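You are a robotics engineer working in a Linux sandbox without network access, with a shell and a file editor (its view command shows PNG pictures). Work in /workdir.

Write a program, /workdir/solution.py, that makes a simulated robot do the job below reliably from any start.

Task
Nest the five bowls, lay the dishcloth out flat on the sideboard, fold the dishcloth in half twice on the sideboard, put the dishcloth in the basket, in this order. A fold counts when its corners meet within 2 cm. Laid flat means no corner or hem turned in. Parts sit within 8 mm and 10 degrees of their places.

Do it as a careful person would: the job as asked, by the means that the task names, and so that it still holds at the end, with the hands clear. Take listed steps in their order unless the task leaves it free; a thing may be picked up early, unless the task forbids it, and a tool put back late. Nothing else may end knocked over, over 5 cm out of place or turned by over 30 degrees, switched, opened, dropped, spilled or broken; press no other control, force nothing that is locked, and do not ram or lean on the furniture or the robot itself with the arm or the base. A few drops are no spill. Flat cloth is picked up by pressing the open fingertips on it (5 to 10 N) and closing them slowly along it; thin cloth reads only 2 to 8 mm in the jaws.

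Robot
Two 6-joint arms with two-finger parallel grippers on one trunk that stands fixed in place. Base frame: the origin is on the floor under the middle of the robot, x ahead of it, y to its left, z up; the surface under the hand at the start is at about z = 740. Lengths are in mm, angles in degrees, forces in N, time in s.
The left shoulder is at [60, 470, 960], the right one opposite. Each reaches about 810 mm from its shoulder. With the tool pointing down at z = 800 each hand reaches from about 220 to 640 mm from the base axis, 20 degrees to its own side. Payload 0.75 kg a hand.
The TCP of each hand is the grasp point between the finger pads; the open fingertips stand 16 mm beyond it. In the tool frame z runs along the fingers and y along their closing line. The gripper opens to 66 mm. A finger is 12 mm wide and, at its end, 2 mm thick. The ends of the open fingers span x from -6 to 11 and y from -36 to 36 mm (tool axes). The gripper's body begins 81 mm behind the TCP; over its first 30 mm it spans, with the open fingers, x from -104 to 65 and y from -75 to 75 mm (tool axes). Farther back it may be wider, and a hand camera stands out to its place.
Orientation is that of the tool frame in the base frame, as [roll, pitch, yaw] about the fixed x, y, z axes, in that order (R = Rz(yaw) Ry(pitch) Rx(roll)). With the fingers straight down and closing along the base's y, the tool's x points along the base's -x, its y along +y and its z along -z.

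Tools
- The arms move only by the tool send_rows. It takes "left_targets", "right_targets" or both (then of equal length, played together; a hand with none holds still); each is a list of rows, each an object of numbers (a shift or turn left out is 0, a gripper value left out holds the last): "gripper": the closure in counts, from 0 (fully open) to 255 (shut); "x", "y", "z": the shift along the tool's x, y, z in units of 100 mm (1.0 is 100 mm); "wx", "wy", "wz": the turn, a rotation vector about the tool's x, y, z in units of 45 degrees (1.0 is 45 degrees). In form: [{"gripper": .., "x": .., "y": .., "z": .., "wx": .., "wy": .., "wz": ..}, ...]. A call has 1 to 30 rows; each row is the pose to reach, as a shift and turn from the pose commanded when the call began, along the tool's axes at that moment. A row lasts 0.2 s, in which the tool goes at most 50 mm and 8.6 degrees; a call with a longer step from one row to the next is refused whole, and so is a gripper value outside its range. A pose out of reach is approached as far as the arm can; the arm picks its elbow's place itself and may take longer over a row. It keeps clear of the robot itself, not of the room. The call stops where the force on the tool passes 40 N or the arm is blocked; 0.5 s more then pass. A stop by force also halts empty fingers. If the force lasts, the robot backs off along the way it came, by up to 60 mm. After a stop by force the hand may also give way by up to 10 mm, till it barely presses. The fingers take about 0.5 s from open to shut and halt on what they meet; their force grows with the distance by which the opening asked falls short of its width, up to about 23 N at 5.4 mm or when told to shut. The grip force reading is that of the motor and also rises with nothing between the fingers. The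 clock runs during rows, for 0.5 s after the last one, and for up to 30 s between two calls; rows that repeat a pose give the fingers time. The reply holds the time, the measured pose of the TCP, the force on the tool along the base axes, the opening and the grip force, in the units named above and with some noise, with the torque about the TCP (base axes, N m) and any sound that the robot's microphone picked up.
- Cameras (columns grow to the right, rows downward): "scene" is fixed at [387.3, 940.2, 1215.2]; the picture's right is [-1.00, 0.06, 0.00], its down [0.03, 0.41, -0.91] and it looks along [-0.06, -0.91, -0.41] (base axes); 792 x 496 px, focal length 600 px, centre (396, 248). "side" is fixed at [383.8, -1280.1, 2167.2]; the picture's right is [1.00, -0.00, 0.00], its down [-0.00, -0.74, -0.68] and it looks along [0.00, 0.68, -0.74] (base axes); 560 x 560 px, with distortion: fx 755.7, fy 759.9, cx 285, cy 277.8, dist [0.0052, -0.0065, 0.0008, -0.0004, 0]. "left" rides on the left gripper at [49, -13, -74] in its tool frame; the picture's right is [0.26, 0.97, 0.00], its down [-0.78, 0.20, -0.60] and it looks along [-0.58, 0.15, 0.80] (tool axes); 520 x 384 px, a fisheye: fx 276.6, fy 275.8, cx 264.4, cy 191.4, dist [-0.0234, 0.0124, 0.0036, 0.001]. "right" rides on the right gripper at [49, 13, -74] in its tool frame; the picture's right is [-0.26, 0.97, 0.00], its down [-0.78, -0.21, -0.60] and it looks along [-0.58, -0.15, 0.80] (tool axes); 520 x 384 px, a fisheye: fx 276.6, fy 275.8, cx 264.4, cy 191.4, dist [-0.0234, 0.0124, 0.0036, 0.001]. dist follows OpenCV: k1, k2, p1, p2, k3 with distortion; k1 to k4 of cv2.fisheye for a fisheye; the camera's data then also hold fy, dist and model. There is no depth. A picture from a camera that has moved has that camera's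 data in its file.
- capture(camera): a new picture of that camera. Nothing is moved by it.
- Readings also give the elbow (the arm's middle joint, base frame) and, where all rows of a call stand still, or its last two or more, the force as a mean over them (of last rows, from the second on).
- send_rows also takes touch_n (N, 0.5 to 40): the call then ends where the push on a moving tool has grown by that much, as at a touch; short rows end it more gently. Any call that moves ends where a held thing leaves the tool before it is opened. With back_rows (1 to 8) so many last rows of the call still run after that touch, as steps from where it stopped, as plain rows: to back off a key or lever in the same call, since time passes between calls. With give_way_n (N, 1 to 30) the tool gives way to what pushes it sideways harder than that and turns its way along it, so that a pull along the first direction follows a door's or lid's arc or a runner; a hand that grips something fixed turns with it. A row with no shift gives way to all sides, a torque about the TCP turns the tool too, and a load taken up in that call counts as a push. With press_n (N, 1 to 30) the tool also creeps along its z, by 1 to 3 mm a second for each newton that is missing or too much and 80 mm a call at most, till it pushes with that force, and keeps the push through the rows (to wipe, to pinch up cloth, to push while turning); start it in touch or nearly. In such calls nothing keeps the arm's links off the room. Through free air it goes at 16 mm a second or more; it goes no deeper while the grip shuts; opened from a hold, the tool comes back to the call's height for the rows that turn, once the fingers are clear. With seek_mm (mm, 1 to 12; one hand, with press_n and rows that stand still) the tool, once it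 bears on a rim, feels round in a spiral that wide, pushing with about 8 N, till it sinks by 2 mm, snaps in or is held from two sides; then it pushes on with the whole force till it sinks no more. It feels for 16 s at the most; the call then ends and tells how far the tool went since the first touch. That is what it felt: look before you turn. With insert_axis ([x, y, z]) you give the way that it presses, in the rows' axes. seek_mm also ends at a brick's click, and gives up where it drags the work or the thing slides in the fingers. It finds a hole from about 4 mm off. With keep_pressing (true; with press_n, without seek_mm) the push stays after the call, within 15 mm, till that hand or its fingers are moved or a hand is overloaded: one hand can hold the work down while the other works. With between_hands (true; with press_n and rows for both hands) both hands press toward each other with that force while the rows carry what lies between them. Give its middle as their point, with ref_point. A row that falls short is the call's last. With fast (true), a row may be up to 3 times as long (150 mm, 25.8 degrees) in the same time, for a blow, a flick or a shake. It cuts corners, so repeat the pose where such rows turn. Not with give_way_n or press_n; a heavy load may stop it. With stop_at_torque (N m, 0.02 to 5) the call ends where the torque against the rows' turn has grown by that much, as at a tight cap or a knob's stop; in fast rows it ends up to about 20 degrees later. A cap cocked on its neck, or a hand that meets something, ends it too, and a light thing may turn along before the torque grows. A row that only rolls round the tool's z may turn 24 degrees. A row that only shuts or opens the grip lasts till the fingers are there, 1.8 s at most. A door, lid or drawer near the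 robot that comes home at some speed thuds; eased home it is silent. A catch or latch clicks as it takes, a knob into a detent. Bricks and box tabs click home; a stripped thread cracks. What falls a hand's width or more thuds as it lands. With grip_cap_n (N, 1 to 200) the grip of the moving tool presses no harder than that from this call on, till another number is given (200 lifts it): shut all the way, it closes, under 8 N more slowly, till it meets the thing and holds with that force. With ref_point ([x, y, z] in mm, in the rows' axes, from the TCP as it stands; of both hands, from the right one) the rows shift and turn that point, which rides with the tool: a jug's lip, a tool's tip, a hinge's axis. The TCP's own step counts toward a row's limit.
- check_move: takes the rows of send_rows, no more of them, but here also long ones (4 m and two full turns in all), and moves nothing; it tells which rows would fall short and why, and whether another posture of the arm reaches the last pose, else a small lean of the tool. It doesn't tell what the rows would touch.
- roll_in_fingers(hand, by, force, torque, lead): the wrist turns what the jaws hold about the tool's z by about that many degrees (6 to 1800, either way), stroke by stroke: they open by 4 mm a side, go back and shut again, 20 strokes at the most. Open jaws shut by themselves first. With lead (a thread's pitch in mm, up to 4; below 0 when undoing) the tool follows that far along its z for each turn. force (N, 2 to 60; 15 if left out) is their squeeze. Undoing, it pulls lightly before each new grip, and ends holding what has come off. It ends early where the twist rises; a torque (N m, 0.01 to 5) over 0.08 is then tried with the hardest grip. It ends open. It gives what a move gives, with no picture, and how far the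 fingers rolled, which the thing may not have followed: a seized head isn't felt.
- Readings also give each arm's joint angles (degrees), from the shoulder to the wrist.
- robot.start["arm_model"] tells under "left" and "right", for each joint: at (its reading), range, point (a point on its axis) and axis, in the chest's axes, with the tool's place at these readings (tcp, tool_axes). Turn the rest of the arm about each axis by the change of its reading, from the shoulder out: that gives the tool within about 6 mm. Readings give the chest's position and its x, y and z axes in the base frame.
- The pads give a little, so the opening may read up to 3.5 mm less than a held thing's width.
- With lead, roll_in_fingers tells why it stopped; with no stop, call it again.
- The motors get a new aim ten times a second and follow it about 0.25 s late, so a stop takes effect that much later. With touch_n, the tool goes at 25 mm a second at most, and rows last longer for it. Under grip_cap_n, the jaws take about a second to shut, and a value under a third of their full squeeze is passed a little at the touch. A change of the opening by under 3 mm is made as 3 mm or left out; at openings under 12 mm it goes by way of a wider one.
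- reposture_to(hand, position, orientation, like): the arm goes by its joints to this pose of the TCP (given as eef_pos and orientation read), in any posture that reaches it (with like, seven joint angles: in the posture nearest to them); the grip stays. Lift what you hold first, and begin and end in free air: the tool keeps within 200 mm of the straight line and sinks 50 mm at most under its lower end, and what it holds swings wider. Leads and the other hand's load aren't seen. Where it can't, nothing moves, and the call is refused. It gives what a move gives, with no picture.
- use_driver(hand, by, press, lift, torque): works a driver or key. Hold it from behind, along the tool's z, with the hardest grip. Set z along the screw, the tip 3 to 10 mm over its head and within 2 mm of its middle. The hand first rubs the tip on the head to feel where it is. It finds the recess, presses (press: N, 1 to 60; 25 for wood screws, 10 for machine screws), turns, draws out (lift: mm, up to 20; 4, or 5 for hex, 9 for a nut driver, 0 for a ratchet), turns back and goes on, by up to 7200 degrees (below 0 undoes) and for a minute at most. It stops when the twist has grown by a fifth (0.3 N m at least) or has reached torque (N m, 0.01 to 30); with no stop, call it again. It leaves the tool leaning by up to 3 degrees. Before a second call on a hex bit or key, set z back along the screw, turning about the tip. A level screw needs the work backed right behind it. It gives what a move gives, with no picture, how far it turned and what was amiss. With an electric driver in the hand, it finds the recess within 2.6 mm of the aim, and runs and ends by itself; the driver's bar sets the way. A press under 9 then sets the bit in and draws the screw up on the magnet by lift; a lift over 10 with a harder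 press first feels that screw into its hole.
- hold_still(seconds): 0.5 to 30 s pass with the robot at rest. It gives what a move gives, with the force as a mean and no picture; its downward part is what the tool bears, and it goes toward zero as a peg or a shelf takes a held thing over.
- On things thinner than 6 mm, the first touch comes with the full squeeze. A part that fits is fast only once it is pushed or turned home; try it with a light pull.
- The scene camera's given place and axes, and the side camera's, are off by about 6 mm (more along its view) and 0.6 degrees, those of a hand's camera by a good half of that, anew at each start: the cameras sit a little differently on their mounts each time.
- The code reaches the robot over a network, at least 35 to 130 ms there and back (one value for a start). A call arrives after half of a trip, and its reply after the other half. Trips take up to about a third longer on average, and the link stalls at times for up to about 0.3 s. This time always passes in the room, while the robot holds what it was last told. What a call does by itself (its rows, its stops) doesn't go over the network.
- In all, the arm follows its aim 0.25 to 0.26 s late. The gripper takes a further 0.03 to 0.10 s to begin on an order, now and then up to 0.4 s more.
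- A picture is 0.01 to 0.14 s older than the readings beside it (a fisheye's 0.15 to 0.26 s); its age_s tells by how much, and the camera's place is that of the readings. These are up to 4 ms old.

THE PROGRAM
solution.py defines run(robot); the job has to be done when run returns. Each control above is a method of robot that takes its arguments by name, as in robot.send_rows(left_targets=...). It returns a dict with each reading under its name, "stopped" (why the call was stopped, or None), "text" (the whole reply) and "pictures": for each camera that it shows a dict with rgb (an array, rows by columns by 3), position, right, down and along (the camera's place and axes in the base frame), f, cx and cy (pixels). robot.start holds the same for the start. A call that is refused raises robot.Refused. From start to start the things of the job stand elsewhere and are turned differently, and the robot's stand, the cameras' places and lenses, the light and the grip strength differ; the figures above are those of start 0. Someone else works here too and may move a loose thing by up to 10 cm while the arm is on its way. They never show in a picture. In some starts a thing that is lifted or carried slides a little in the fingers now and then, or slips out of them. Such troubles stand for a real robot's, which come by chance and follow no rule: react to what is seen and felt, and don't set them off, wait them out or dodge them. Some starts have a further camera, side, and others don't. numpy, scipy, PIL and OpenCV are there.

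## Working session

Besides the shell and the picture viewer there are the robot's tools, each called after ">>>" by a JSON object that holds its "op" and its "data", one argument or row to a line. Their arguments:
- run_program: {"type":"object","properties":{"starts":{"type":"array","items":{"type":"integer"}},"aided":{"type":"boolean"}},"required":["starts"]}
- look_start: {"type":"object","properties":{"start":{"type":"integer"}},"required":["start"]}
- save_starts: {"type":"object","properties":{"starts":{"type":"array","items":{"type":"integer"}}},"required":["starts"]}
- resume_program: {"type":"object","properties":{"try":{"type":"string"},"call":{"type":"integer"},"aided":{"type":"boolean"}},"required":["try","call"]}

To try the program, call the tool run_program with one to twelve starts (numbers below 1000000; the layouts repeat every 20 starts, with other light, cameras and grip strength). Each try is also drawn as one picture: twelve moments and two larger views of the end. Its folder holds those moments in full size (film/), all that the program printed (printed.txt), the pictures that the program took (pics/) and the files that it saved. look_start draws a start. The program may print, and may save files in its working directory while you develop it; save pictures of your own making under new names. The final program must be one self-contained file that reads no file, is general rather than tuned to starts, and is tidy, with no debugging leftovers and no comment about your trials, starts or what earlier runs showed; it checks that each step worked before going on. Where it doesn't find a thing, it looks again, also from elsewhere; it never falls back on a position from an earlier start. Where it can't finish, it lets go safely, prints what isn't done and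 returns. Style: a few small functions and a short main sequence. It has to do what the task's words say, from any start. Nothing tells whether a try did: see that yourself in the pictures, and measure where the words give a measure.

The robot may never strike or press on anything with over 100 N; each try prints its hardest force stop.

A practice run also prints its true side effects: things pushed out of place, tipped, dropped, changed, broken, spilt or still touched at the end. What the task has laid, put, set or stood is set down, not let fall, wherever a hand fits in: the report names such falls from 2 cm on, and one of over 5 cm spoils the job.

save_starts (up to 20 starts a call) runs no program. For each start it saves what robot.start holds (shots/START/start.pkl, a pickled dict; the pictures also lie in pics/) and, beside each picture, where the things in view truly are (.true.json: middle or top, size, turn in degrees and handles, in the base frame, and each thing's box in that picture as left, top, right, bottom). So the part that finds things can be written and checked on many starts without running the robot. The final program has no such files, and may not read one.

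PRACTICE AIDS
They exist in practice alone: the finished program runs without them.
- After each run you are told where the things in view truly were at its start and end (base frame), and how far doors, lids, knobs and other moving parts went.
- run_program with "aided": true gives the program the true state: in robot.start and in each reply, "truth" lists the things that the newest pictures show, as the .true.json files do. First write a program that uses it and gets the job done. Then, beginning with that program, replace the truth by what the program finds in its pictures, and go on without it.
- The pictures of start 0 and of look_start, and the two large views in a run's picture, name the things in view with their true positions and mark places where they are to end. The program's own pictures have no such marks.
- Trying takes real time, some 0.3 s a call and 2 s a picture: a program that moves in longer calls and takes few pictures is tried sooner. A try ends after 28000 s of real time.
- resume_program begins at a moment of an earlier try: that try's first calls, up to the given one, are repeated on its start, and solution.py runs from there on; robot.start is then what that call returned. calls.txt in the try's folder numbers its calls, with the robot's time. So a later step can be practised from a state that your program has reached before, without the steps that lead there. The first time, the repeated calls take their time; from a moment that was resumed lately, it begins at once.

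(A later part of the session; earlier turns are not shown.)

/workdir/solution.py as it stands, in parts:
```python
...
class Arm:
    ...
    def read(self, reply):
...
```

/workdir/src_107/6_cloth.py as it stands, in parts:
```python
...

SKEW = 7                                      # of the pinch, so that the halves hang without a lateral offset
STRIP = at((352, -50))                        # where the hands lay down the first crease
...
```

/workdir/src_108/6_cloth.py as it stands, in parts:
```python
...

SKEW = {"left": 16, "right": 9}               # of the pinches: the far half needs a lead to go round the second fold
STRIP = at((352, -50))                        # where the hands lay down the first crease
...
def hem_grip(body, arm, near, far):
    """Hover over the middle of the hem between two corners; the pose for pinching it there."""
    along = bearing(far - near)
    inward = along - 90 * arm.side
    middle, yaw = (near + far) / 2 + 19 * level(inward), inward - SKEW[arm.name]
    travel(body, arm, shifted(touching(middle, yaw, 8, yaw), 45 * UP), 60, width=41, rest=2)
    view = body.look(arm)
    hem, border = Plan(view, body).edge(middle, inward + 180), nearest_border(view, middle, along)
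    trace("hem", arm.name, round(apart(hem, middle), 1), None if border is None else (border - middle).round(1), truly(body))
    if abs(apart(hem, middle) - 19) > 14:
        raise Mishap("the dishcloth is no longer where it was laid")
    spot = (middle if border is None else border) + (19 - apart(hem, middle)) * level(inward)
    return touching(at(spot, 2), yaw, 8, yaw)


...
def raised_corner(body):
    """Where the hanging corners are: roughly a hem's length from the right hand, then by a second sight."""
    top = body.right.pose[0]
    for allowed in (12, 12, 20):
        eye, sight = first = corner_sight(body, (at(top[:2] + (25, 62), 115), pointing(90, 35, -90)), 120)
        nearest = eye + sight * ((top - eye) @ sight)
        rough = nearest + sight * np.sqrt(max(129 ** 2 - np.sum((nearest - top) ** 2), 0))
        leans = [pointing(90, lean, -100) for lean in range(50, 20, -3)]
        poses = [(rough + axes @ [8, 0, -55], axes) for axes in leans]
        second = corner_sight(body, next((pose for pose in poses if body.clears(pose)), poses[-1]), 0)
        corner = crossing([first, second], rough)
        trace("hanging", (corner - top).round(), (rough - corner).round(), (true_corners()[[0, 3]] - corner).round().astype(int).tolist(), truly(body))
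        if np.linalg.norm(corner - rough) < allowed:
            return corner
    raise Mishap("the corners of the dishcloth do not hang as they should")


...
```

View /workdir/v/a.jpg

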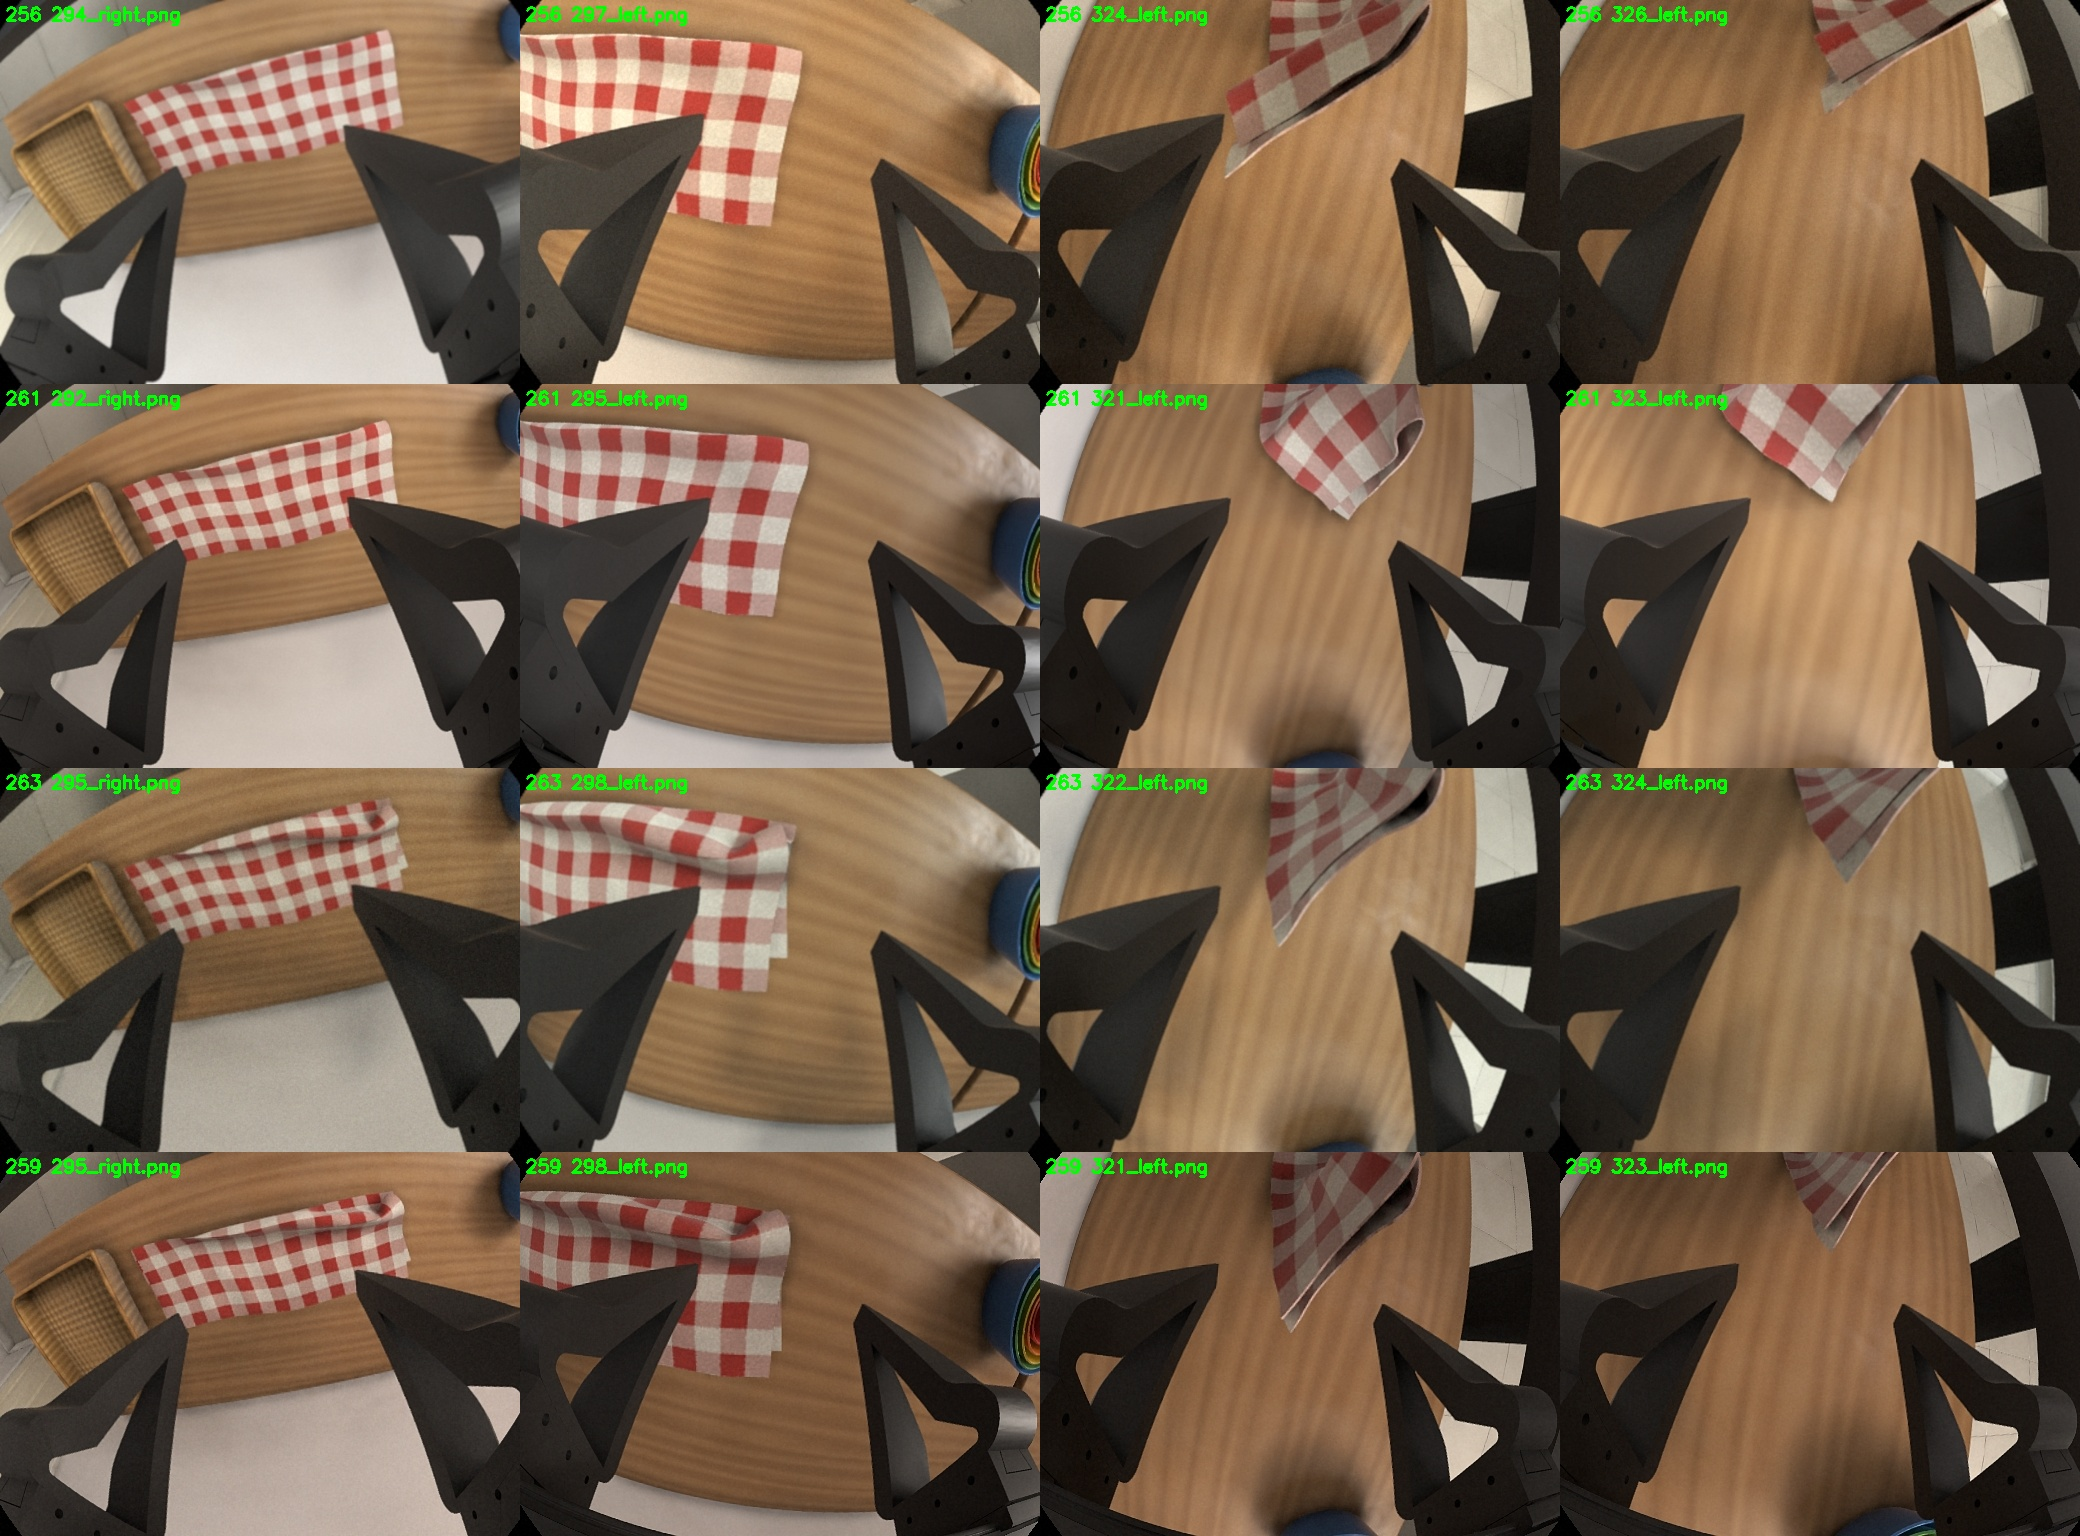

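View /workdir/v/b.jpg

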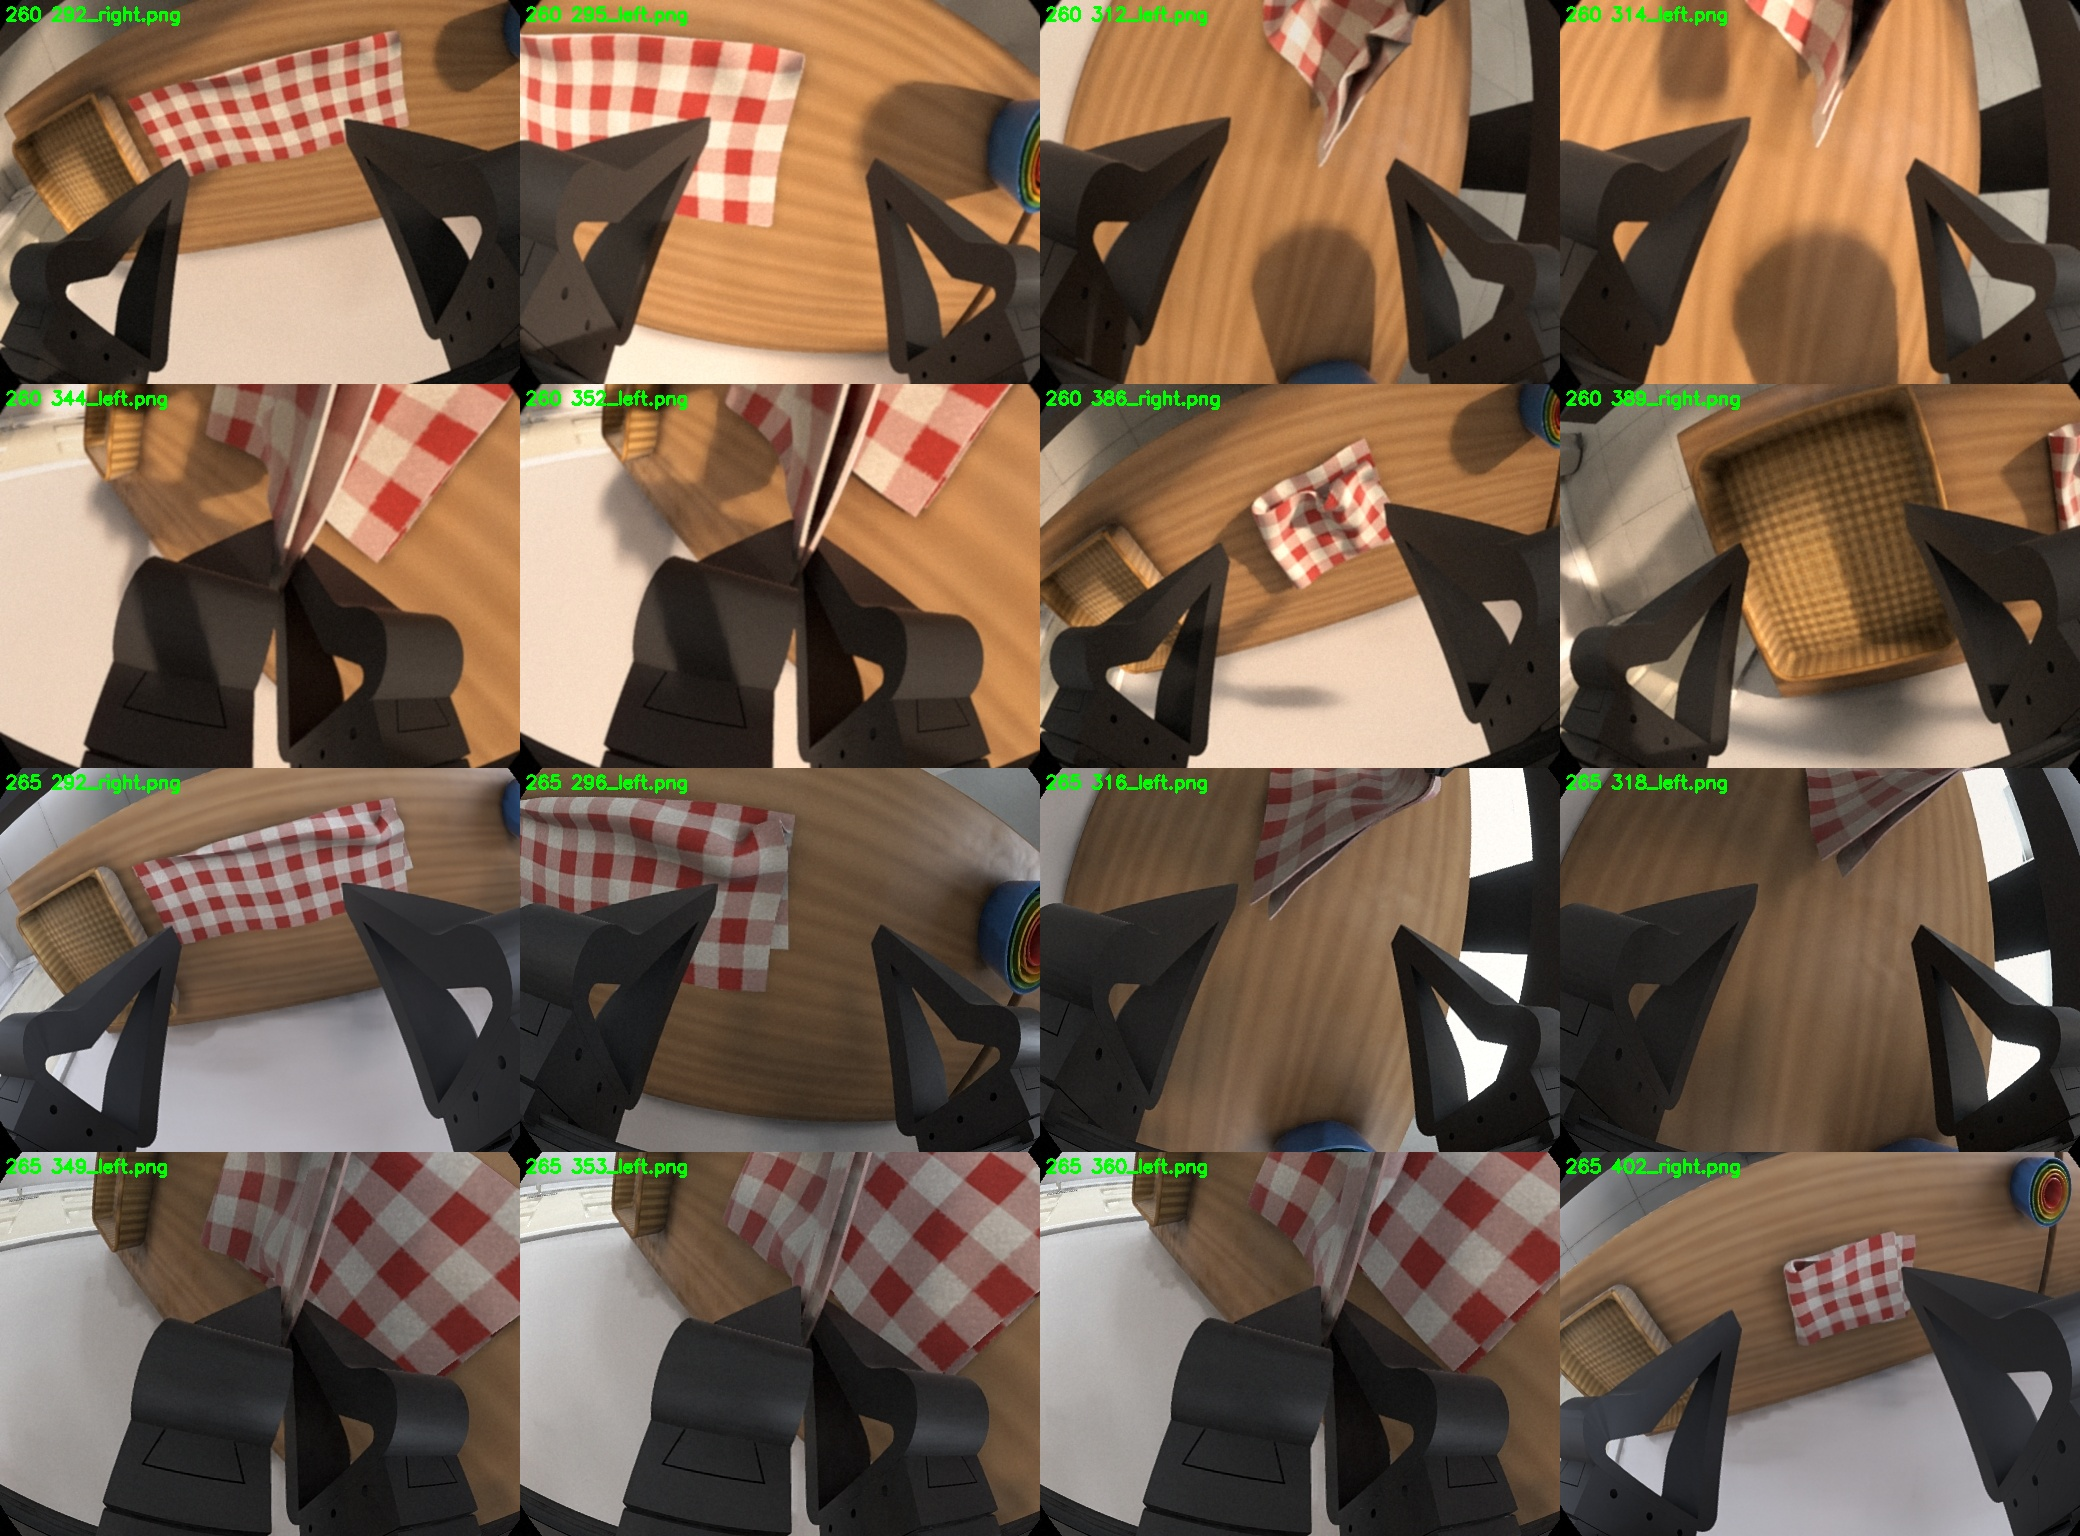

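```bash
cd /workdir; python3 - <<'E'
p='src/6_cloth.py'; s=open(p).read()
s=s.replace('''SKEW = {"left": 16, "right": 9}               # of the pinches: the far half needs a lead to go round the second fold''','''SKEW = 7                                      # of the pinch, so that the halves hang without a lateral offset''')
s=s.replace("inward - SKEW[arm.name]","inward - SKEW")
s=s.replace("for allowed in (12, 12, 20):","for allowed in (12, 12, 40):")
open(p,'w').write(s)
E
python3 dev/final.py; cp -r src src_109; cp solution.py final_109.py; diff final_108.py final_109.py; sed -n 1,204p src/4_bowls.py
```

```text
unused def run
undefined {'partial'}
1520 lines; long: []
1184c1184
< SKEW = {"left": 16, "right": 9}               # of the pinches: the far half needs a lead to go round the second fold
---
> SKEW = 7                                      # of the pinch, so that the halves hang without a lateral offset
1193c1193
<     middle, yaw = (near + far) / 2 + 19 * level(inward), inward - SKEW[arm.name]
---
>     middle, yaw = (near + far) / 2 + 19 * level(inward), inward - SKEW
1282c1282
<     for allowed in (12, 12, 20):
---
>     for allowed in (12, 12, 40):
# ---------------------------------------------------------------- nesting the bowls

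BITE = 11.0                                   # how far the fingertips go down a bowl's wall
CARRY = 62.0                                  # height of a carried bowl's foot: over all the rims
PERCH = 41.0                                  # and of one that has slipped onto the smaller bowls' rims
NARROWING = np.geomspace(12, 0.8, 10)
WATCH = at((380, -90), 170), pointing(90, 32, 90)     # from here the right hand sees the bowls
NEST_Y = 368.0                                # with the nest this far left, the cloth can be spread


def find_bowl(view, bowl, bowls, within=130):
    """Update the bowl's place from a view; False if it does not show there, standing upright."""
    return any(fit_bowl(view, bowl, bowls, within, paler) for paler in (0, 0.08, 0.2))


def fit_bowl(view, bowl, bowls, within, paler):
    """Fit the bowl's outline to the patch of its colour, which gloss may make so much paler."""
    sights, weights = bowl.sightings(view, bowls, within, paler)
    if len(sights) < 18:
        return False
    height = bowl.place[2] - TOP
    middle = view.on_level(bowl.blob(view, within, paler).mean(0), height + 0.7 * bowl.height)
    best, best_count = None, 0
    for start in (bowl.place, middle):
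        xy = fit(lambda xy: bowl.misses(view, sights, at(xy, height)) * weights,
                 start[:2], (60, 60), NARROWING)
        count = (abs(bowl.misses(view, sights, at(xy, height))) < 2.5).sum()
        if count > best_count:
            best, best_count = xy, count
    span = bowl.rim / np.linalg.norm(middle - view.eye) * view.focal[0]
    if best_count < max(0.45 * len(sights), 0.4 * span):
        return False
    bowl.place = at(best, height)
    return True


def search_bowl(body, bowl):
    """Look for a bowl, on the sideboard or perched on others: over its last place first, then elsewhere."""
    last = at(bowl.place)
    for point in (last, at((400, 330)), at((520, 300)), at((480, 150)), at((360, 150))):
        view = overlook(body, body.left, point + 25 * UP, 270)
        for other in body.bowls:
            if other is not bowl and other.place[2] == TOP:
                find_bowl(view, other, body.bowls)
        for height in (0, PERCH):
            bowl.place = at(last, height)
            if find_bowl(view, bowl, body.bowls, 250):
                return
    raise Unfinished(f"the {bowl.name} bowl was not found standing upright")


def rim_grip(bowl, foot, side, flip, lean):
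    """Pose of the fingers astride the bowl's wall, at the heading that side names."""
    out = level(side)
    down, across = -unit(UP + bowl.flare * out), flip * unit(out - bowl.flare * UP)
    axes = np.column_stack([np.cross(across, down), across, down]) @ turn([0, lean, 0])
    return foot + UP * (bowl.height - BITE) + out * (bowl.rim - 1.3 - bowl.flare * BITE), axes


def grip_cost(body, bowl, foot, side, flip, lean):
    """How awkward a grip is for the left arm."""
    pose = rim_grip(bowl, foot, side, flip, lean)
    facing = abs(bearing(-pose[1][:, 0]))
    if body.room(pose) < 8 or facing > 125:
        return np.inf
    ease = min(body.left.ease(pose), body.left.ease(shifted(pose, CARRY * UP)))
    return (np.inf if ease < 0 else max(0, 25 - ease) + max(0, 30 - body.room(pose))
            + 0.2 * abs(lean) + 0.02 * facing)


def plan_grip(body, bowl):
    """Choose a grip (side, flip, lean) that suits both the bowl's place and the nest's."""
    def crowding(side):
        finger = bowl.place + level(side) * (bowl.rim + 12)
        gap = min(apart(other.place, finger) - other.rim for other in body.bowls if other is not bowl)
        return 3 * max(0, 22 - gap)

    plans, sides = [], range(0, 360, 15)
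    for flip in (-1, 1):
        for lean in (0, -12, 12, -24, 24):
            puts = np.array([grip_cost(body, bowl, body.bowls[0].place, side, flip, lean) for side in sides])
            for side in sides:
                cost = grip_cost(body, bowl, bowl.place, side, flip, lean) + crowding(side)
                plans.append((cost + (puts + swing_cost(np.array(sides) - side)).min(), side, flip, lean))
    if not np.isfinite(min(plans)[0]):
        raise Unfinished(f"the {bowl.name} bowl is out of reach")
    return min(plans)[1:]


def swing_cost(degrees):
    swing = abs((degrees + 180) % 360 - 180)
    return np.where(swing <= 90, 0.05 * swing, np.inf)


def pick_bowl(body, bowl):
    """Line up over a bowl, take it by its rim and lift it; the grip that holds it."""
    arm = body.left
    for _ in range(5):
        planned, grip = bowl.place, plan_grip(body, bowl)
        lift = UP * (68 + BITE - bowl.height)
        travel(body, arm, shifted(rim_grip(bowl, planned, *grip), lift), width=OPEN, tolerance=2.5, rest=2)
        if not find_bowl(body.look(arm), bowl, body.bowls):
            search_bowl(body, bowl)
        elif apart(bowl.place, planned) < 12:
            break
        trace("MOVED", bowl.name, planned.round(), bowl.place.round())
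    else:
        raise Unfinished(f"the {bowl.name} bowl could not be lined up")
    trace("pick", bowl.name, bowl.place.round(1), (bowl.place - planned).round(1), grip)
    pose = rim_grip(bowl, bowl.place, *grip)
    body.fingers([arm], 22)
    body.go({arm: [shifted(pose, 22 * unit(UP + bowl.flare * level(grip[0]))), pose]}, speed=70, tolerance=1.2)
    body.fingers([arm], 0, rows=4)
    carry(body, [{arm: shifted(pose, CARRY * UP)}], speed=90)
    return grip


def follow_nest(body, view):
    """If a view shows that the nest has been moved, note its new place and return True."""
    base = body.bowls[0]
    before = base.place
    if not find_bowl(view, base, body.bowls) or apart(base.place, before) < 10:
        trace("watch", (base.place - before).round(1))
        base.place = before
        return False
    trace("NEST MOVED", before.round(), base.place.round())
    for bowl in body.bowls[1:]:
        if bowl.place[2] > TOP:
            bowl.place = bowl.place + base.place - before
    return True


def lower_into_nest(body, bowl, grip):
    """Carry the held bowl over the nest, which the other hand's camera watches, and set it in."""
    arm, base, host = body.left, body.bowls[0], body.bowls[body.bowls.index(bowl) - 1]
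    for _ in range(4):
        put = min(range(0, 360, 15), key=lambda side: (
            grip_cost(body, bowl, base.place, side, *grip[1:]) + swing_cost(side - grip[0])))
        carry(body, [{arm: rim_grip(bowl, at(base.place, CARRY), put, *grip[1:])}], speed=130, tolerance=2)
        if not follow_nest(body, body.look(body.right)):
            break
    middle, seat = (host.place + base.place) / 2 + level(put), base.height - bowl.height
    carry(body, [{arm: rim_grip(bowl, at(middle, seat + 26), put, *grip[1:])}], speed=80, tolerance=1.2)
    trace("held", bowl.name, 11)
    body.go({arm: [rim_grip(bowl, at(middle, seat + 11), put, *grip[1:])]}, speed=40)
    body.fingers([arm], 8, rows=3)
    body.go({arm: [shifted(arm.goal, 22 * unit(UP + bowl.flare * level(put)))]}, speed=60, rest=0)


def is_nested(body, bowl):
    """Look whether the bowl sits upright in the middle of the nest."""
    base, before = body.bowls[0], bowl.place
    for distance in (190, 250):
        view = overlook(body, body.left, at(base.place, 50), distance)
        bowl.place = at(base.place, base.height - bowl.height)
        if find_bowl(view, bowl, body.bowls, 60) and apart(bowl.place, base.place) < 9:
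            trace("nested", bowl.name, (bowl.place - base.place).round(1))
            return True
        trace("NOT NESTED", bowl.name, (bowl.place - base.place).round(1))
        bowl.place = before
        follow_nest(body, view)
    return False


def nest_bowls(body):
    for bowl in body.bowls[1:]:
        for _ in range(4):
            try:
                travel(body, body.right, WATCH, rest=0)
                lower_into_nest(body, bowl, pick_bowl(body, bowl))
            except Mishap as why:
                trace("MISHAP", why)
                bowl.place = at(body.left.pose[0])
                let_go(body, [body.left])
            if is_nested(body, bowl):
                break
            search_bowl(body, bowl)
        else:
            raise Unfinished(f"the {bowl.name} bowl could not be nested")


def make_room(body):
    """Push the nest to the left, cradled between the open fingertips, till the cloth has room."""
    arm, base = body.left, body.bowls[0]

    def cradle(foot_y, height):
        return at((base.place[0], foot_y - 44), height), pointing(90, 24, 90)

    for _ in range(3):
        if base.place[1] > NEST_Y - 18:
            return
        travel(body, arm, cradle(base.place[1] - 22, 75), width=OPEN, rest=2)
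        if follow_nest(body, body.look(arm)):
            continue
        body.go({arm: [cradle(base.place[1] - 16, 18)]}, speed=70, tolerance=2)
        body.go({arm: [cradle(NEST_Y, 18)]}, speed=40, rest=2)
        body.go({arm: [cradle(NEST_Y - 20, 22), cradle(NEST_Y - 25, 80)]}, speed=70)
        view = overlook(body, arm, at((base.place[0], NEST_Y), 50), 250)
        for bowl in body.bowls:
            bowl.place = np.array([bowl.place[0], NEST_Y, bowl.place[2]])
        follow_nest(body, view)
    raise Unfinished("the nest could not be pushed aside to make room for the cloth")
```

>>> {"op": "run_program", "data": {
  "starts": [267,268,269,270,271,272,273,274,275,276,277,278]
}}

```text
start 267: the program ran to its end; ended at 573 s after 384 calls; force stops 0; side effects: none; picture: runs/109_start267/film.png
truly, at the start (base frame, mm): blue prep bowl middle [338.0, 272.0, 765.0], turned -76.0 degrees; green prep bowl middle [545.0, 360.0, 763.0], turned -85.0 degrees; yellow prep bowl middle [373.0, 383.0, 761.0], turned -89.0 degrees; orange prep bowl middle [482.0, 211.0, 759.0], turned -81.0 degrees; red prep bowl middle [570.0, 263.0, 757.0], turned -101.0 degrees; dishcloth middle [417.0, -27.0, 753.0], its own corners [[337.0, 77.0, 741.0], [332.0, -116.0, 741.0], [520.0, -131.0, 751.0], [513.0, 61.0, 741.0]], 40% lying open; sideboard top [448.0, -30.0, 740.0], turned 90.0 degrees; cloth basket top [440.0, -355.0, 744.0], turned -90.0 degrees
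truly, at the end (base frame, mm): blue prep bowl middle [339.0, 365.0, 765.0], turned -76.0 degrees; green prep bowl middle [341.0, 368.0, 767.0], turned -70.0 degrees; yellow prep bowl middle [343.0, 367.0, 769.0], turned -90.0 degrees; orange prep bowl middle [342.0, 363.0, 771.0], turned -78.0 degrees; red prep bowl middle [343.0, 366.0, 773.0], turned -39.0 degrees; dishcloth middle [444.0, -344.0, 751.0], its own corners [[532.0, -423.0, 745.0], [518.0, -424.0, 747.0], [516.0, -423.0, 745.0], [510.0, -411.0, 753.0]], 25% lying open; sideboard top [448.0, -30.0, 740.0], turned 90.0 degrees; cloth basket top [440.0, -355.0, 744.0], turned -90.0 degrees; basket middle [440.0, -355.0, 762.0], turned -90.0 degrees

start 268: the program ran to its end; ended at 614 s after 396 calls; force stops 0; side effects: none; picture: runs/109_start268/film.png
truly, at the start (base frame, mm): blue prep bowl middle [350.0, 206.0, 765.0], turned -69.0 degrees; green prep bowl middle [558.0, 355.0, 763.0], turned -92.0 degrees; yellow prep bowl middle [393.0, 367.0, 761.0], turned -106.0 degrees; orange prep bowl middle [503.0, 128.0, 759.0], turned -60.0 degrees; red prep bowl middle [480.0, 223.0, 757.0], turned -98.0 degrees; dishcloth middle [417.0, -28.0, 753.0], its own corners [[337.0, 77.0, 741.0], [332.0, -116.0, 741.0], [520.0, -131.0, 751.0], [513.0, 60.0, 741.0]], 40% lying open; sideboard top [448.0, -30.0, 740.0], turned 90.0 degrees; cloth basket top [440.0, -355.0, 744.0], turned -90.0 degrees; basket middle [440.0, -355.0, 762.0], turned -90.0 degrees
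truly, at the end (base frame, mm): blue prep bowl middle [350.0, 367.0, 765.0], turned -67.0 degrees; green prep bowl middle [351.0, 368.0, 767.0], turned -76.0 degrees; yellow prep bowl middle [353.0, 371.0, 769.0], turned -101.0 degrees; orange prep bowl middle [351.0, 371.0, 771.0], turned -104.0 degrees; red prep bowl middle [351.0, 369.0, 773.0], turned -93.0 degrees; dishcloth middle [447.0, -345.0, 752.0], its own corners [[515.0, -434.0, 749.0], [512.0, -423.0, 747.0], [512.0, -430.0, 745.0], [513.0, -426.0, 751.0]], 25% lying open; sideboard top [448.0, -30.0, 740.0], turned 90.0 degrees; cloth basket top [440.0, -355.0, 744.0], turned -90.0 degrees; basket middle [440.0, -355.0, 762.0], turned -90.0 degrees

start 269: the program ran to its end; ended at 540 s after 362 calls; force stops 0; side effects: none; picture: runs/109_start269/film.png
truly, at the start (base frame, mm): blue prep bowl middle [341.0, 278.0, 765.0], turned -96.0 degrees; green prep bowl middle [551.0, 367.0, 763.0], turned -95.0 degrees; yellow prep bowl middle [439.0, 359.0, 761.0], turned -89.0 degrees; orange prep bowl middle [472.0, 264.0, 759.0], turned -90.0 degrees; red prep bowl middle [559.0, 148.0, 757.0], turned -79.0 degrees; dishcloth middle [417.0, -28.0, 753.0], its own corners [[337.0, 77.0, 741.0], [332.0, -116.0, 741.0], [520.0, -131.0, 751.0], [513.0, 60.0, 741.0]], 40% lying open; sideboard top [448.0, -30.0, 740.0], turned 90.0 degrees; cloth basket top [440.0, -355.0, 744.0], turned -90.0 degrees; basket middle [440.0, -355.0, 762.0], turned -90.0 degrees
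truly, at the end (base frame, mm): blue prep bowl middle [340.0, 365.0, 765.0], turned -95.0 degrees; green prep bowl middle [342.0, 365.0, 767.0], turned -81.0 degrees; yellow prep bowl middle [341.0, 366.0, 769.0], turned -88.0 degrees; orange prep bowl middle [341.0, 371.0, 771.0], turned -89.0 degrees; red prep bowl middle [341.0, 367.0, 773.0], turned -169.0 degrees; dishcloth middle [447.0, -353.0, 752.0], its own corners [[522.0, -434.0, 745.0], [525.0, -423.0, 746.0], [521.0, -428.0, 745.0], [518.0, -427.0, 749.0]], 24% lying open; sideboard top [448.0, -30.0, 740.0], turned 90.0 degrees; cloth basket top [440.0, -355.0, 744.0], turned -90.0 degrees; basket middle [440.0, -355.0, 762.0], turned -90.0 degrees

start 270: the program ran to its end; ended at 580 s after 379 calls; force stops 0; side effects: none; picture: runs/109_start270/film.png
truly, at the start (base frame, mm): blue prep bowl middle [324.0, 262.0, 765.0], turned -92.0 degrees; green prep bowl middle [546.0, 371.0, 763.0], turned -88.0 degrees; yellow prep bowl middle [426.0, 379.0, 761.0], turned -89.0 degrees; orange prep bowl middle [589.0, 123.0, 759.0], turned -88.0 degrees; red prep bowl middle [532.0, 273.0, 757.0], turned -73.0 degrees; dishcloth middle [417.0, -28.0, 753.0], its own corners [[337.0, 77.0, 741.0], [332.0, -116.0, 741.0], [520.0, -131.0, 751.0], [513.0, 60.0, 741.0]], 40% lying open; sideboard top [448.0, -30.0, 740.0], turned 90.0 degrees; cloth basket top [440.0, -355.0, 744.0], turned -90.0 degrees; basket middle [440.0, -355.0, 762.0], turned -90.0 degrees
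truly, at the end (base frame, mm): blue prep bowl middle [326.0, 367.0, 765.0], turned -95.0 degrees; green prep bowl middle [327.0, 370.0, 767.0], turned -55.0 degrees; yellow prep bowl middle [326.0, 373.0, 769.0], turned -96.0 degrees; orange prep bowl middle [327.0, 370.0, 771.0], turned -137.0 degrees; red prep bowl middle [329.0, 371.0, 773.0], turned -63.0 degrees; dishcloth middle [452.0, -345.0, 752.0], its own corners [[533.0, -426.0, 746.0], [530.0, -420.0, 745.0], [516.0, -425.0, 745.0], [517.0, -421.0, 759.0]], 25% lying open; sideboard top [448.0, -30.0, 740.0], turned 90.0 degrees; cloth basket top [440.0, -355.0, 744.0], turned -90.0 degrees; basket middle [440.0, -355.0, 762.0], turned -90.0 degrees

start 271: the program ran to its end; ended at 596 s after 402 calls; force stops 0; side effects: none; picture: runs/109_start271/film.png
truly, at the start (base frame, mm): blue prep bowl middle [356.0, 245.0, 765.0], turned -89.0 degrees; green prep bowl middle [555.0, 349.0, 763.0], turned -82.0 degrees; yellow prep bowl middle [326.0, 363.0, 761.0], turned -91.0 degrees; orange prep bowl middle [484.0, 244.0, 759.0], turned -91.0 degrees; red prep bowl middle [562.0, 166.0, 757.0], turned -91.0 degrees; dishcloth middle [417.0, -27.0, 753.0], its own corners [[337.0, 77.0, 741.0], [332.0, -116.0, 741.0], [520.0, -131.0, 751.0], [513.0, 61.0, 741.0]], 40% lying open; sideboard top [448.0, -30.0, 740.0], turned 90.0 degrees; cloth basket top [440.0, -355.0, 744.0], turned -90.0 degrees; basket middle [440.0, -355.0, 762.0], turned -90.0 degrees
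truly, at the end (base frame, mm): blue prep bowl middle [357.0, 366.0, 765.0], turned -87.0 degrees; green prep bowl middle [357.0, 366.0, 767.0], turned -68.0 degrees; yellow prep bowl middle [358.0, 371.0, 769.0], turned -93.0 degrees; orange prep bowl middle [357.0, 371.0, 771.0], turned -91.0 degrees; red prep bowl middle [358.0, 370.0, 773.0], turned -137.0 degrees; dishcloth middle [450.0, -347.0, 753.0], its own corners [[518.0, -436.0, 748.0], [522.0, -420.0, 748.0], [521.0, -433.0, 748.0], [512.0, -429.0, 754.0]], 24% lying open; sideboard top [448.0, -30.0, 740.0], turned 90.0 degrees; cloth basket top [440.0, -355.0, 744.0], turned -90.0 degrees; basket middle [440.0, -355.0, 762.0], turned -90.0 degrees

start 272: the program ran to its end; ended at 561 s after 389 calls; force stops 0; side effects: none; picture: runs/109_start272/film.png
truly, at the start (base frame, mm): blue prep bowl middle [343.0, 242.0, 765.0], turned -107.0 degrees; green prep bowl middle [566.0, 363.0, 763.0], turned -101.0 degrees; yellow prep bowl middle [401.0, 369.0, 761.0], turned -70.0 degrees; orange prep bowl middle [474.0, 144.0, 759.0], turned -56.0 degrees; red prep bowl middle [582.0, 176.0, 757.0], turned -100.0 degrees; dishcloth middle [417.0, -27.0, 753.0], its own corners [[337.0, 77.0, 741.0], [332.0, -116.0, 741.0], [520.0, -131.0, 751.0], [513.0, 61.0, 741.0]], 40% lying open; sideboard top [448.0, -30.0, 740.0], turned 90.0 degrees; cloth basket top [440.0, -355.0, 744.0], turned -90.0 degrees; basket middle [440.0, -355.0, 762.0], turned -90.0 degrees
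truly, at the end (base frame, mm): blue prep bowl middle [345.0, 366.0, 765.0], turned -107.0 degrees; green prep bowl middle [346.0, 368.0, 767.0], turned -91.0 degrees; yellow prep bowl middle [348.0, 371.0, 769.0], turned -65.0 degrees; orange prep bowl middle [346.0, 368.0, 771.0], turned -80.0 degrees; red prep bowl middle [346.0, 372.0, 773.0], turned -43.0 degrees; dishcloth middle [443.0, -349.0, 751.0], its own corners [[525.0, -427.0, 745.0], [515.0, -426.0, 747.0], [508.0, -428.0, 747.0], [508.0, -425.0, 753.0]], 26% lying open; sideboard top [448.0, -30.0, 740.0], turned 90.0 degrees; cloth basket top [440.0, -355.0, 744.0], turned -90.0 degrees; basket middle [440.0, -355.0, 762.0], turned -90.0 degrees

start 273: the program ran to its end; ended at 564 s after 379 calls; force stops 0; side effects: none; picture: runs/109_start273/film.png
truly, at the start (base frame, mm): blue prep bowl middle [351.0, 196.0, 765.0], turned -73.0 degrees; green prep bowl middle [561.0, 363.0, 763.0], turned -86.0 degrees; yellow prep bowl middle [393.0, 359.0, 761.0], turned -106.0 degrees; orange prep bowl middle [473.0, 212.0, 759.0], turned -88.0 degrees; red prep bowl middle [583.0, 139.0, 757.0], turned -56.0 degrees; dishcloth middle [417.0, -27.0, 753.0], its own corners [[337.0, 77.0, 741.0], [332.0, -116.0, 741.0], [520.0, -131.0, 751.0], [513.0, 61.0, 741.0]], 40% lying open; sideboard top [448.0, -30.0, 740.0], turned 90.0 degrees; cloth basket top [440.0, -355.0, 744.0], turned -90.0 degrees; basket middle [440.0, -355.0, 762.0], turned -90.0 degrees
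truly, at the end (base frame, mm): blue prep bowl middle [354.0, 365.0, 765.0], turned -75.0 degrees; green prep bowl middle [355.0, 366.0, 767.0], turned -73.0 degrees; yellow prep bowl middle [356.0, 368.0, 769.0], turned -107.0 degrees; orange prep bowl middle [355.0, 364.0, 771.0], turned -89.0 degrees; red prep bowl middle [357.0, 365.0, 773.0], turned -28.0 degrees; dishcloth middle [447.0, -349.0, 751.0], its own corners [[522.0, -435.0, 746.0], [522.0, -427.0, 746.0], [514.0, -427.0, 745.0], [514.0, -427.0, 752.0]], 26% lying open; sideboard top [448.0, -30.0, 740.0], turned 90.0 degrees; cloth basket top [440.0, -355.0, 744.0], turned -90.0 degrees; basket middle [440.0, -355.0, 762.0], turned -90.0 degrees

start 274: the program ran to its end; ended at 563 s after 382 calls; force stops 0; side effects: none; picture: runs/109_start274/film.png
truly, at the start (base frame, mm): blue prep bowl middle [333.0, 201.0, 765.0], turned -99.0 degrees; green prep bowl middle [572.0, 353.0, 763.0], turned -90.0 degrees; yellow prep bowl middle [464.0, 382.0, 761.0], turned -90.0 degrees; orange prep bowl middle [504.0, 166.0, 759.0], turned -80.0 degrees; red prep bowl middle [545.0, 249.0, 757.0], turned -77.0 degrees; dishcloth middle [417.0, -28.0, 753.0], its own corners [[337.0, 77.0, 741.0], [332.0, -116.0, 741.0], [520.0, -131.0, 751.0], [513.0, 60.0, 741.0]], 40% lying open; sideboard top [448.0, -30.0, 740.0], turned 90.0 degrees; cloth basket top [440.0, -355.0, 744.0], turned -90.0 degrees; basket middle [440.0, -355.0, 762.0], turned -90.0 degrees
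truly, at the end (base frame, mm): blue prep bowl middle [333.0, 365.0, 765.0], turned -100.0 degrees; green prep bowl middle [337.0, 367.0, 767.0], turned -46.0 degrees; yellow prep bowl middle [336.0, 370.0, 769.0], turned -85.0 degrees; orange prep bowl middle [334.0, 366.0, 771.0], turned -109.0 degrees; red prep bowl middle [335.0, 369.0, 773.0], turned -50.0 degrees; dishcloth middle [461.0, -342.0, 754.0], its own corners [[529.0, -431.0, 751.0], [527.0, -425.0, 750.0], [528.0, -429.0, 748.0], [512.0, -428.0, 753.0]], 25% lying open; sideboard top [448.0, -30.0, 740.0], turned 90.0 degrees; cloth basket top [440.0, -355.0, 744.0], turned -90.0 degrees; basket middle [440.0, -355.0, 762.0], turned -90.0 degrees

start 275: the program ran to its end; ended at 600 s after 398 calls; force stops 0; side effects: none; picture: runs/109_start275/film.png
truly, at the start (base frame, mm): blue prep bowl middle [358.0, 226.0, 765.0], turned -93.0 degrees; green prep bowl middle [552.0, 358.0, 763.0], turned -93.0 degrees; yellow prep bowl middle [417.0, 358.0, 761.0], turned -78.0 degrees; orange prep bowl middle [481.0, 238.0, 759.0], turned -82.0 degrees; red prep bowl middle [537.0, 131.0, 757.0], turned -105.0 degrees; dishcloth middle [417.0, -28.0, 753.0], its own corners [[337.0, 77.0, 741.0], [332.0, -116.0, 741.0], [520.0, -131.0, 751.0], [513.0, 60.0, 741.0]], 40% lying open; sideboard top [448.0, -30.0, 740.0], turned 90.0 degrees; cloth basket top [440.0, -355.0, 744.0], turned -90.0 degrees; basket middle [440.0, -355.0, 762.0], turned -90.0 degrees
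truly, at the end (base frame, mm): blue prep bowl middle [359.0, 366.0, 765.0], turned -95.0 degrees; green prep bowl middle [361.0, 364.0, 767.0], turned -87.0 degrees; yellow prep bowl middle [362.0, 368.0, 769.0], turned -83.0 degrees; orange prep bowl middle [360.0, 366.0, 771.0], turned -86.0 degrees; red prep bowl middle [362.0, 367.0, 773.0], turned -86.0 degrees; dishcloth middle [451.0, -349.0, 752.0], its own corners [[521.0, -438.0, 747.0], [529.0, -421.0, 746.0], [524.0, -425.0, 745.0], [518.0, -426.0, 752.0]], 24% lying open; sideboard top [448.0, -30.0, 740.0], turned 90.0 degrees; cloth basket top [440.0, -355.0, 744.0], turned -90.0 degrees; basket middle [440.0, -355.0, 762.0], turned -90.0 degrees

start 276: the program ran to its end; ended at 577 s after 385 calls; force stops 0; side effects: none; picture: runs/109_start276/film.png
truly, at the start (base frame, mm): blue prep bowl middle [324.0, 319.0, 765.0], turned -90.0 degrees; green prep bowl middle [577.0, 352.0, 763.0], turned -91.0 degrees; yellow prep bowl middle [469.0, 342.0, 761.0], turned -87.0 degrees; orange prep bowl middle [527.0, 145.0, 759.0], turned -78.0 degrees; red prep bowl middle [475.0, 245.0, 757.0], turned -107.0 degrees; dishcloth middle [417.0, -28.0, 753.0], its own corners [[337.0, 77.0, 741.0], [332.0, -116.0, 741.0], [520.0, -131.0, 751.0], [513.0, 60.0, 741.0]], 40% lying open; sideboard top [448.0, -30.0, 740.0], turned 90.0 degrees; cloth basket top [440.0, -355.0, 744.0], turned -90.0 degrees
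truly, at the end (base frame, mm): blue prep bowl middle [323.0, 370.0, 765.0], turned -88.0 degrees; green prep bowl middle [324.0, 367.0, 767.0], turned -169.0 degrees; yellow prep bowl middle [322.0, 370.0, 769.0], turned -86.0 degrees; orange prep bowl middle [321.0, 371.0, 771.0], turned -131.0 degrees; red prep bowl middle [322.0, 368.0, 773.0], turned -100.0 degrees; dishcloth middle [441.0, -343.0, 753.0], its own corners [[515.0, -426.0, 748.0], [514.0, -427.0, 746.0], [512.0, -427.0, 745.0], [499.0, -420.0, 752.0]], 25% lying open; sideboard top [448.0, -30.0, 740.0], turned 90.0 degrees; cloth basket top [440.0, -355.0, 744.0], turned -90.0 degrees; basket middle [440.0, -355.0, 762.0], turned -90.0 degrees

start 277: the program ran to its end; ended at 557 s after 378 calls; force stops 0; side effects: none; picture: runs/109_start277/film.png
truly, at the start (base frame, mm): blue prep bowl middle [339.0, 253.0, 765.0], turned -93.0 degrees; green prep bowl middle [581.0, 360.0, 763.0], turned -88.0 degrees; yellow prep bowl middle [468.0, 363.0, 761.0], turned -84.0 degrees; orange prep bowl middle [554.0, 143.0, 759.0], turned -82.0 degrees; red prep bowl middle [483.0, 228.0, 757.0], turned -91.0 degrees; dishcloth middle [417.0, -28.0, 753.0], its own corners [[337.0, 77.0, 741.0], [332.0, -116.0, 741.0], [520.0, -131.0, 751.0], [513.0, 60.0, 741.0]], 40% lying open; sideboard top [448.0, -30.0, 740.0], turned 90.0 degrees; cloth basket top [440.0, -355.0, 744.0], turned -90.0 degrees; basket middle [440.0, -355.0, 762.0], turned -90.0 degrees
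truly, at the end (base frame, mm): blue prep bowl middle [340.0, 369.0, 765.0], turned -95.0 degrees; green prep bowl middle [342.0, 372.0, 767.0], turned -61.0 degrees; yellow prep bowl middle [343.0, 376.0, 769.0], turned -82.0 degrees; orange prep bowl middle [343.0, 375.0, 771.0], turned -142.0 degrees; red prep bowl middle [341.0, 371.0, 773.0], turned -114.0 degrees; dishcloth middle [446.0, -343.0, 752.0], its own corners [[530.0, -423.0, 749.0], [514.0, -422.0, 751.0], [519.0, -413.0, 750.0], [511.0, -421.0, 755.0]], 26% lying open; sideboard top [448.0, -30.0, 740.0], turned 90.0 degrees; cloth basket top [440.0, -355.0, 744.0], turned -90.0 degrees; basket middle [440.0, -355.0, 762.0], turned -90.0 degrees

start 278: the program ran to its end; ended at 567 s after 379 calls; force stops 2, the hardest at 40 N; side effects: none; picture: runs/109_start278/film.png
truly, at the start (base frame, mm): blue prep bowl middle [361.0, 168.0, 765.0], turned -100.0 degrees; green prep bowl middle [542.0, 361.0, 763.0], turned -95.0 degrees; yellow prep bowl middle [396.0, 384.0, 761.0], turned -90.0 degrees; orange prep bowl middle [585.0, 124.0, 759.0], turned -90.0 degrees; red prep bowl middle [557.0, 233.0, 757.0], turned -62.0 degrees; dishcloth middle [417.0, -28.0, 753.0], its own corners [[337.0, 77.0, 741.0], [332.0, -116.0, 741.0], [520.0, -131.0, 751.0], [513.0, 60.0, 741.0]], 40% lying open; sideboard top [448.0, -30.0, 740.0], turned 90.0 degrees; cloth basket top [440.0, -355.0, 744.0], turned -90.0 degrees; basket middle [440.0, -355.0, 762.0], turned -90.0 degrees
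truly, at the end (base frame, mm): blue prep bowl middle [363.0, 364.0, 765.0], turned -100.0 degrees; green prep bowl middle [367.0, 365.0, 767.0], turned -98.0 degrees; yellow prep bowl middle [365.0, 368.0, 769.0], turned -89.0 degrees; orange prep bowl middle [364.0, 366.0, 771.0], turned -164.0 degrees; red prep bowl middle [367.0, 368.0, 773.0], turned -66.0 degrees; dishcloth middle [451.0, -340.0, 753.0], its own corners [[526.0, -427.0, 745.0], [517.0, -420.0, 746.0], [511.0, -423.0, 745.0], [503.0, -430.0, 751.0]], 26% lying open; sideboard top [448.0, -30.0, 740.0], turned 90.0 degrees; cloth basket top [440.0, -355.0, 744.0], turned -90.0 degrees; basket middle [440.0, -355.0, 762.0], turned -90.0 degrees
```

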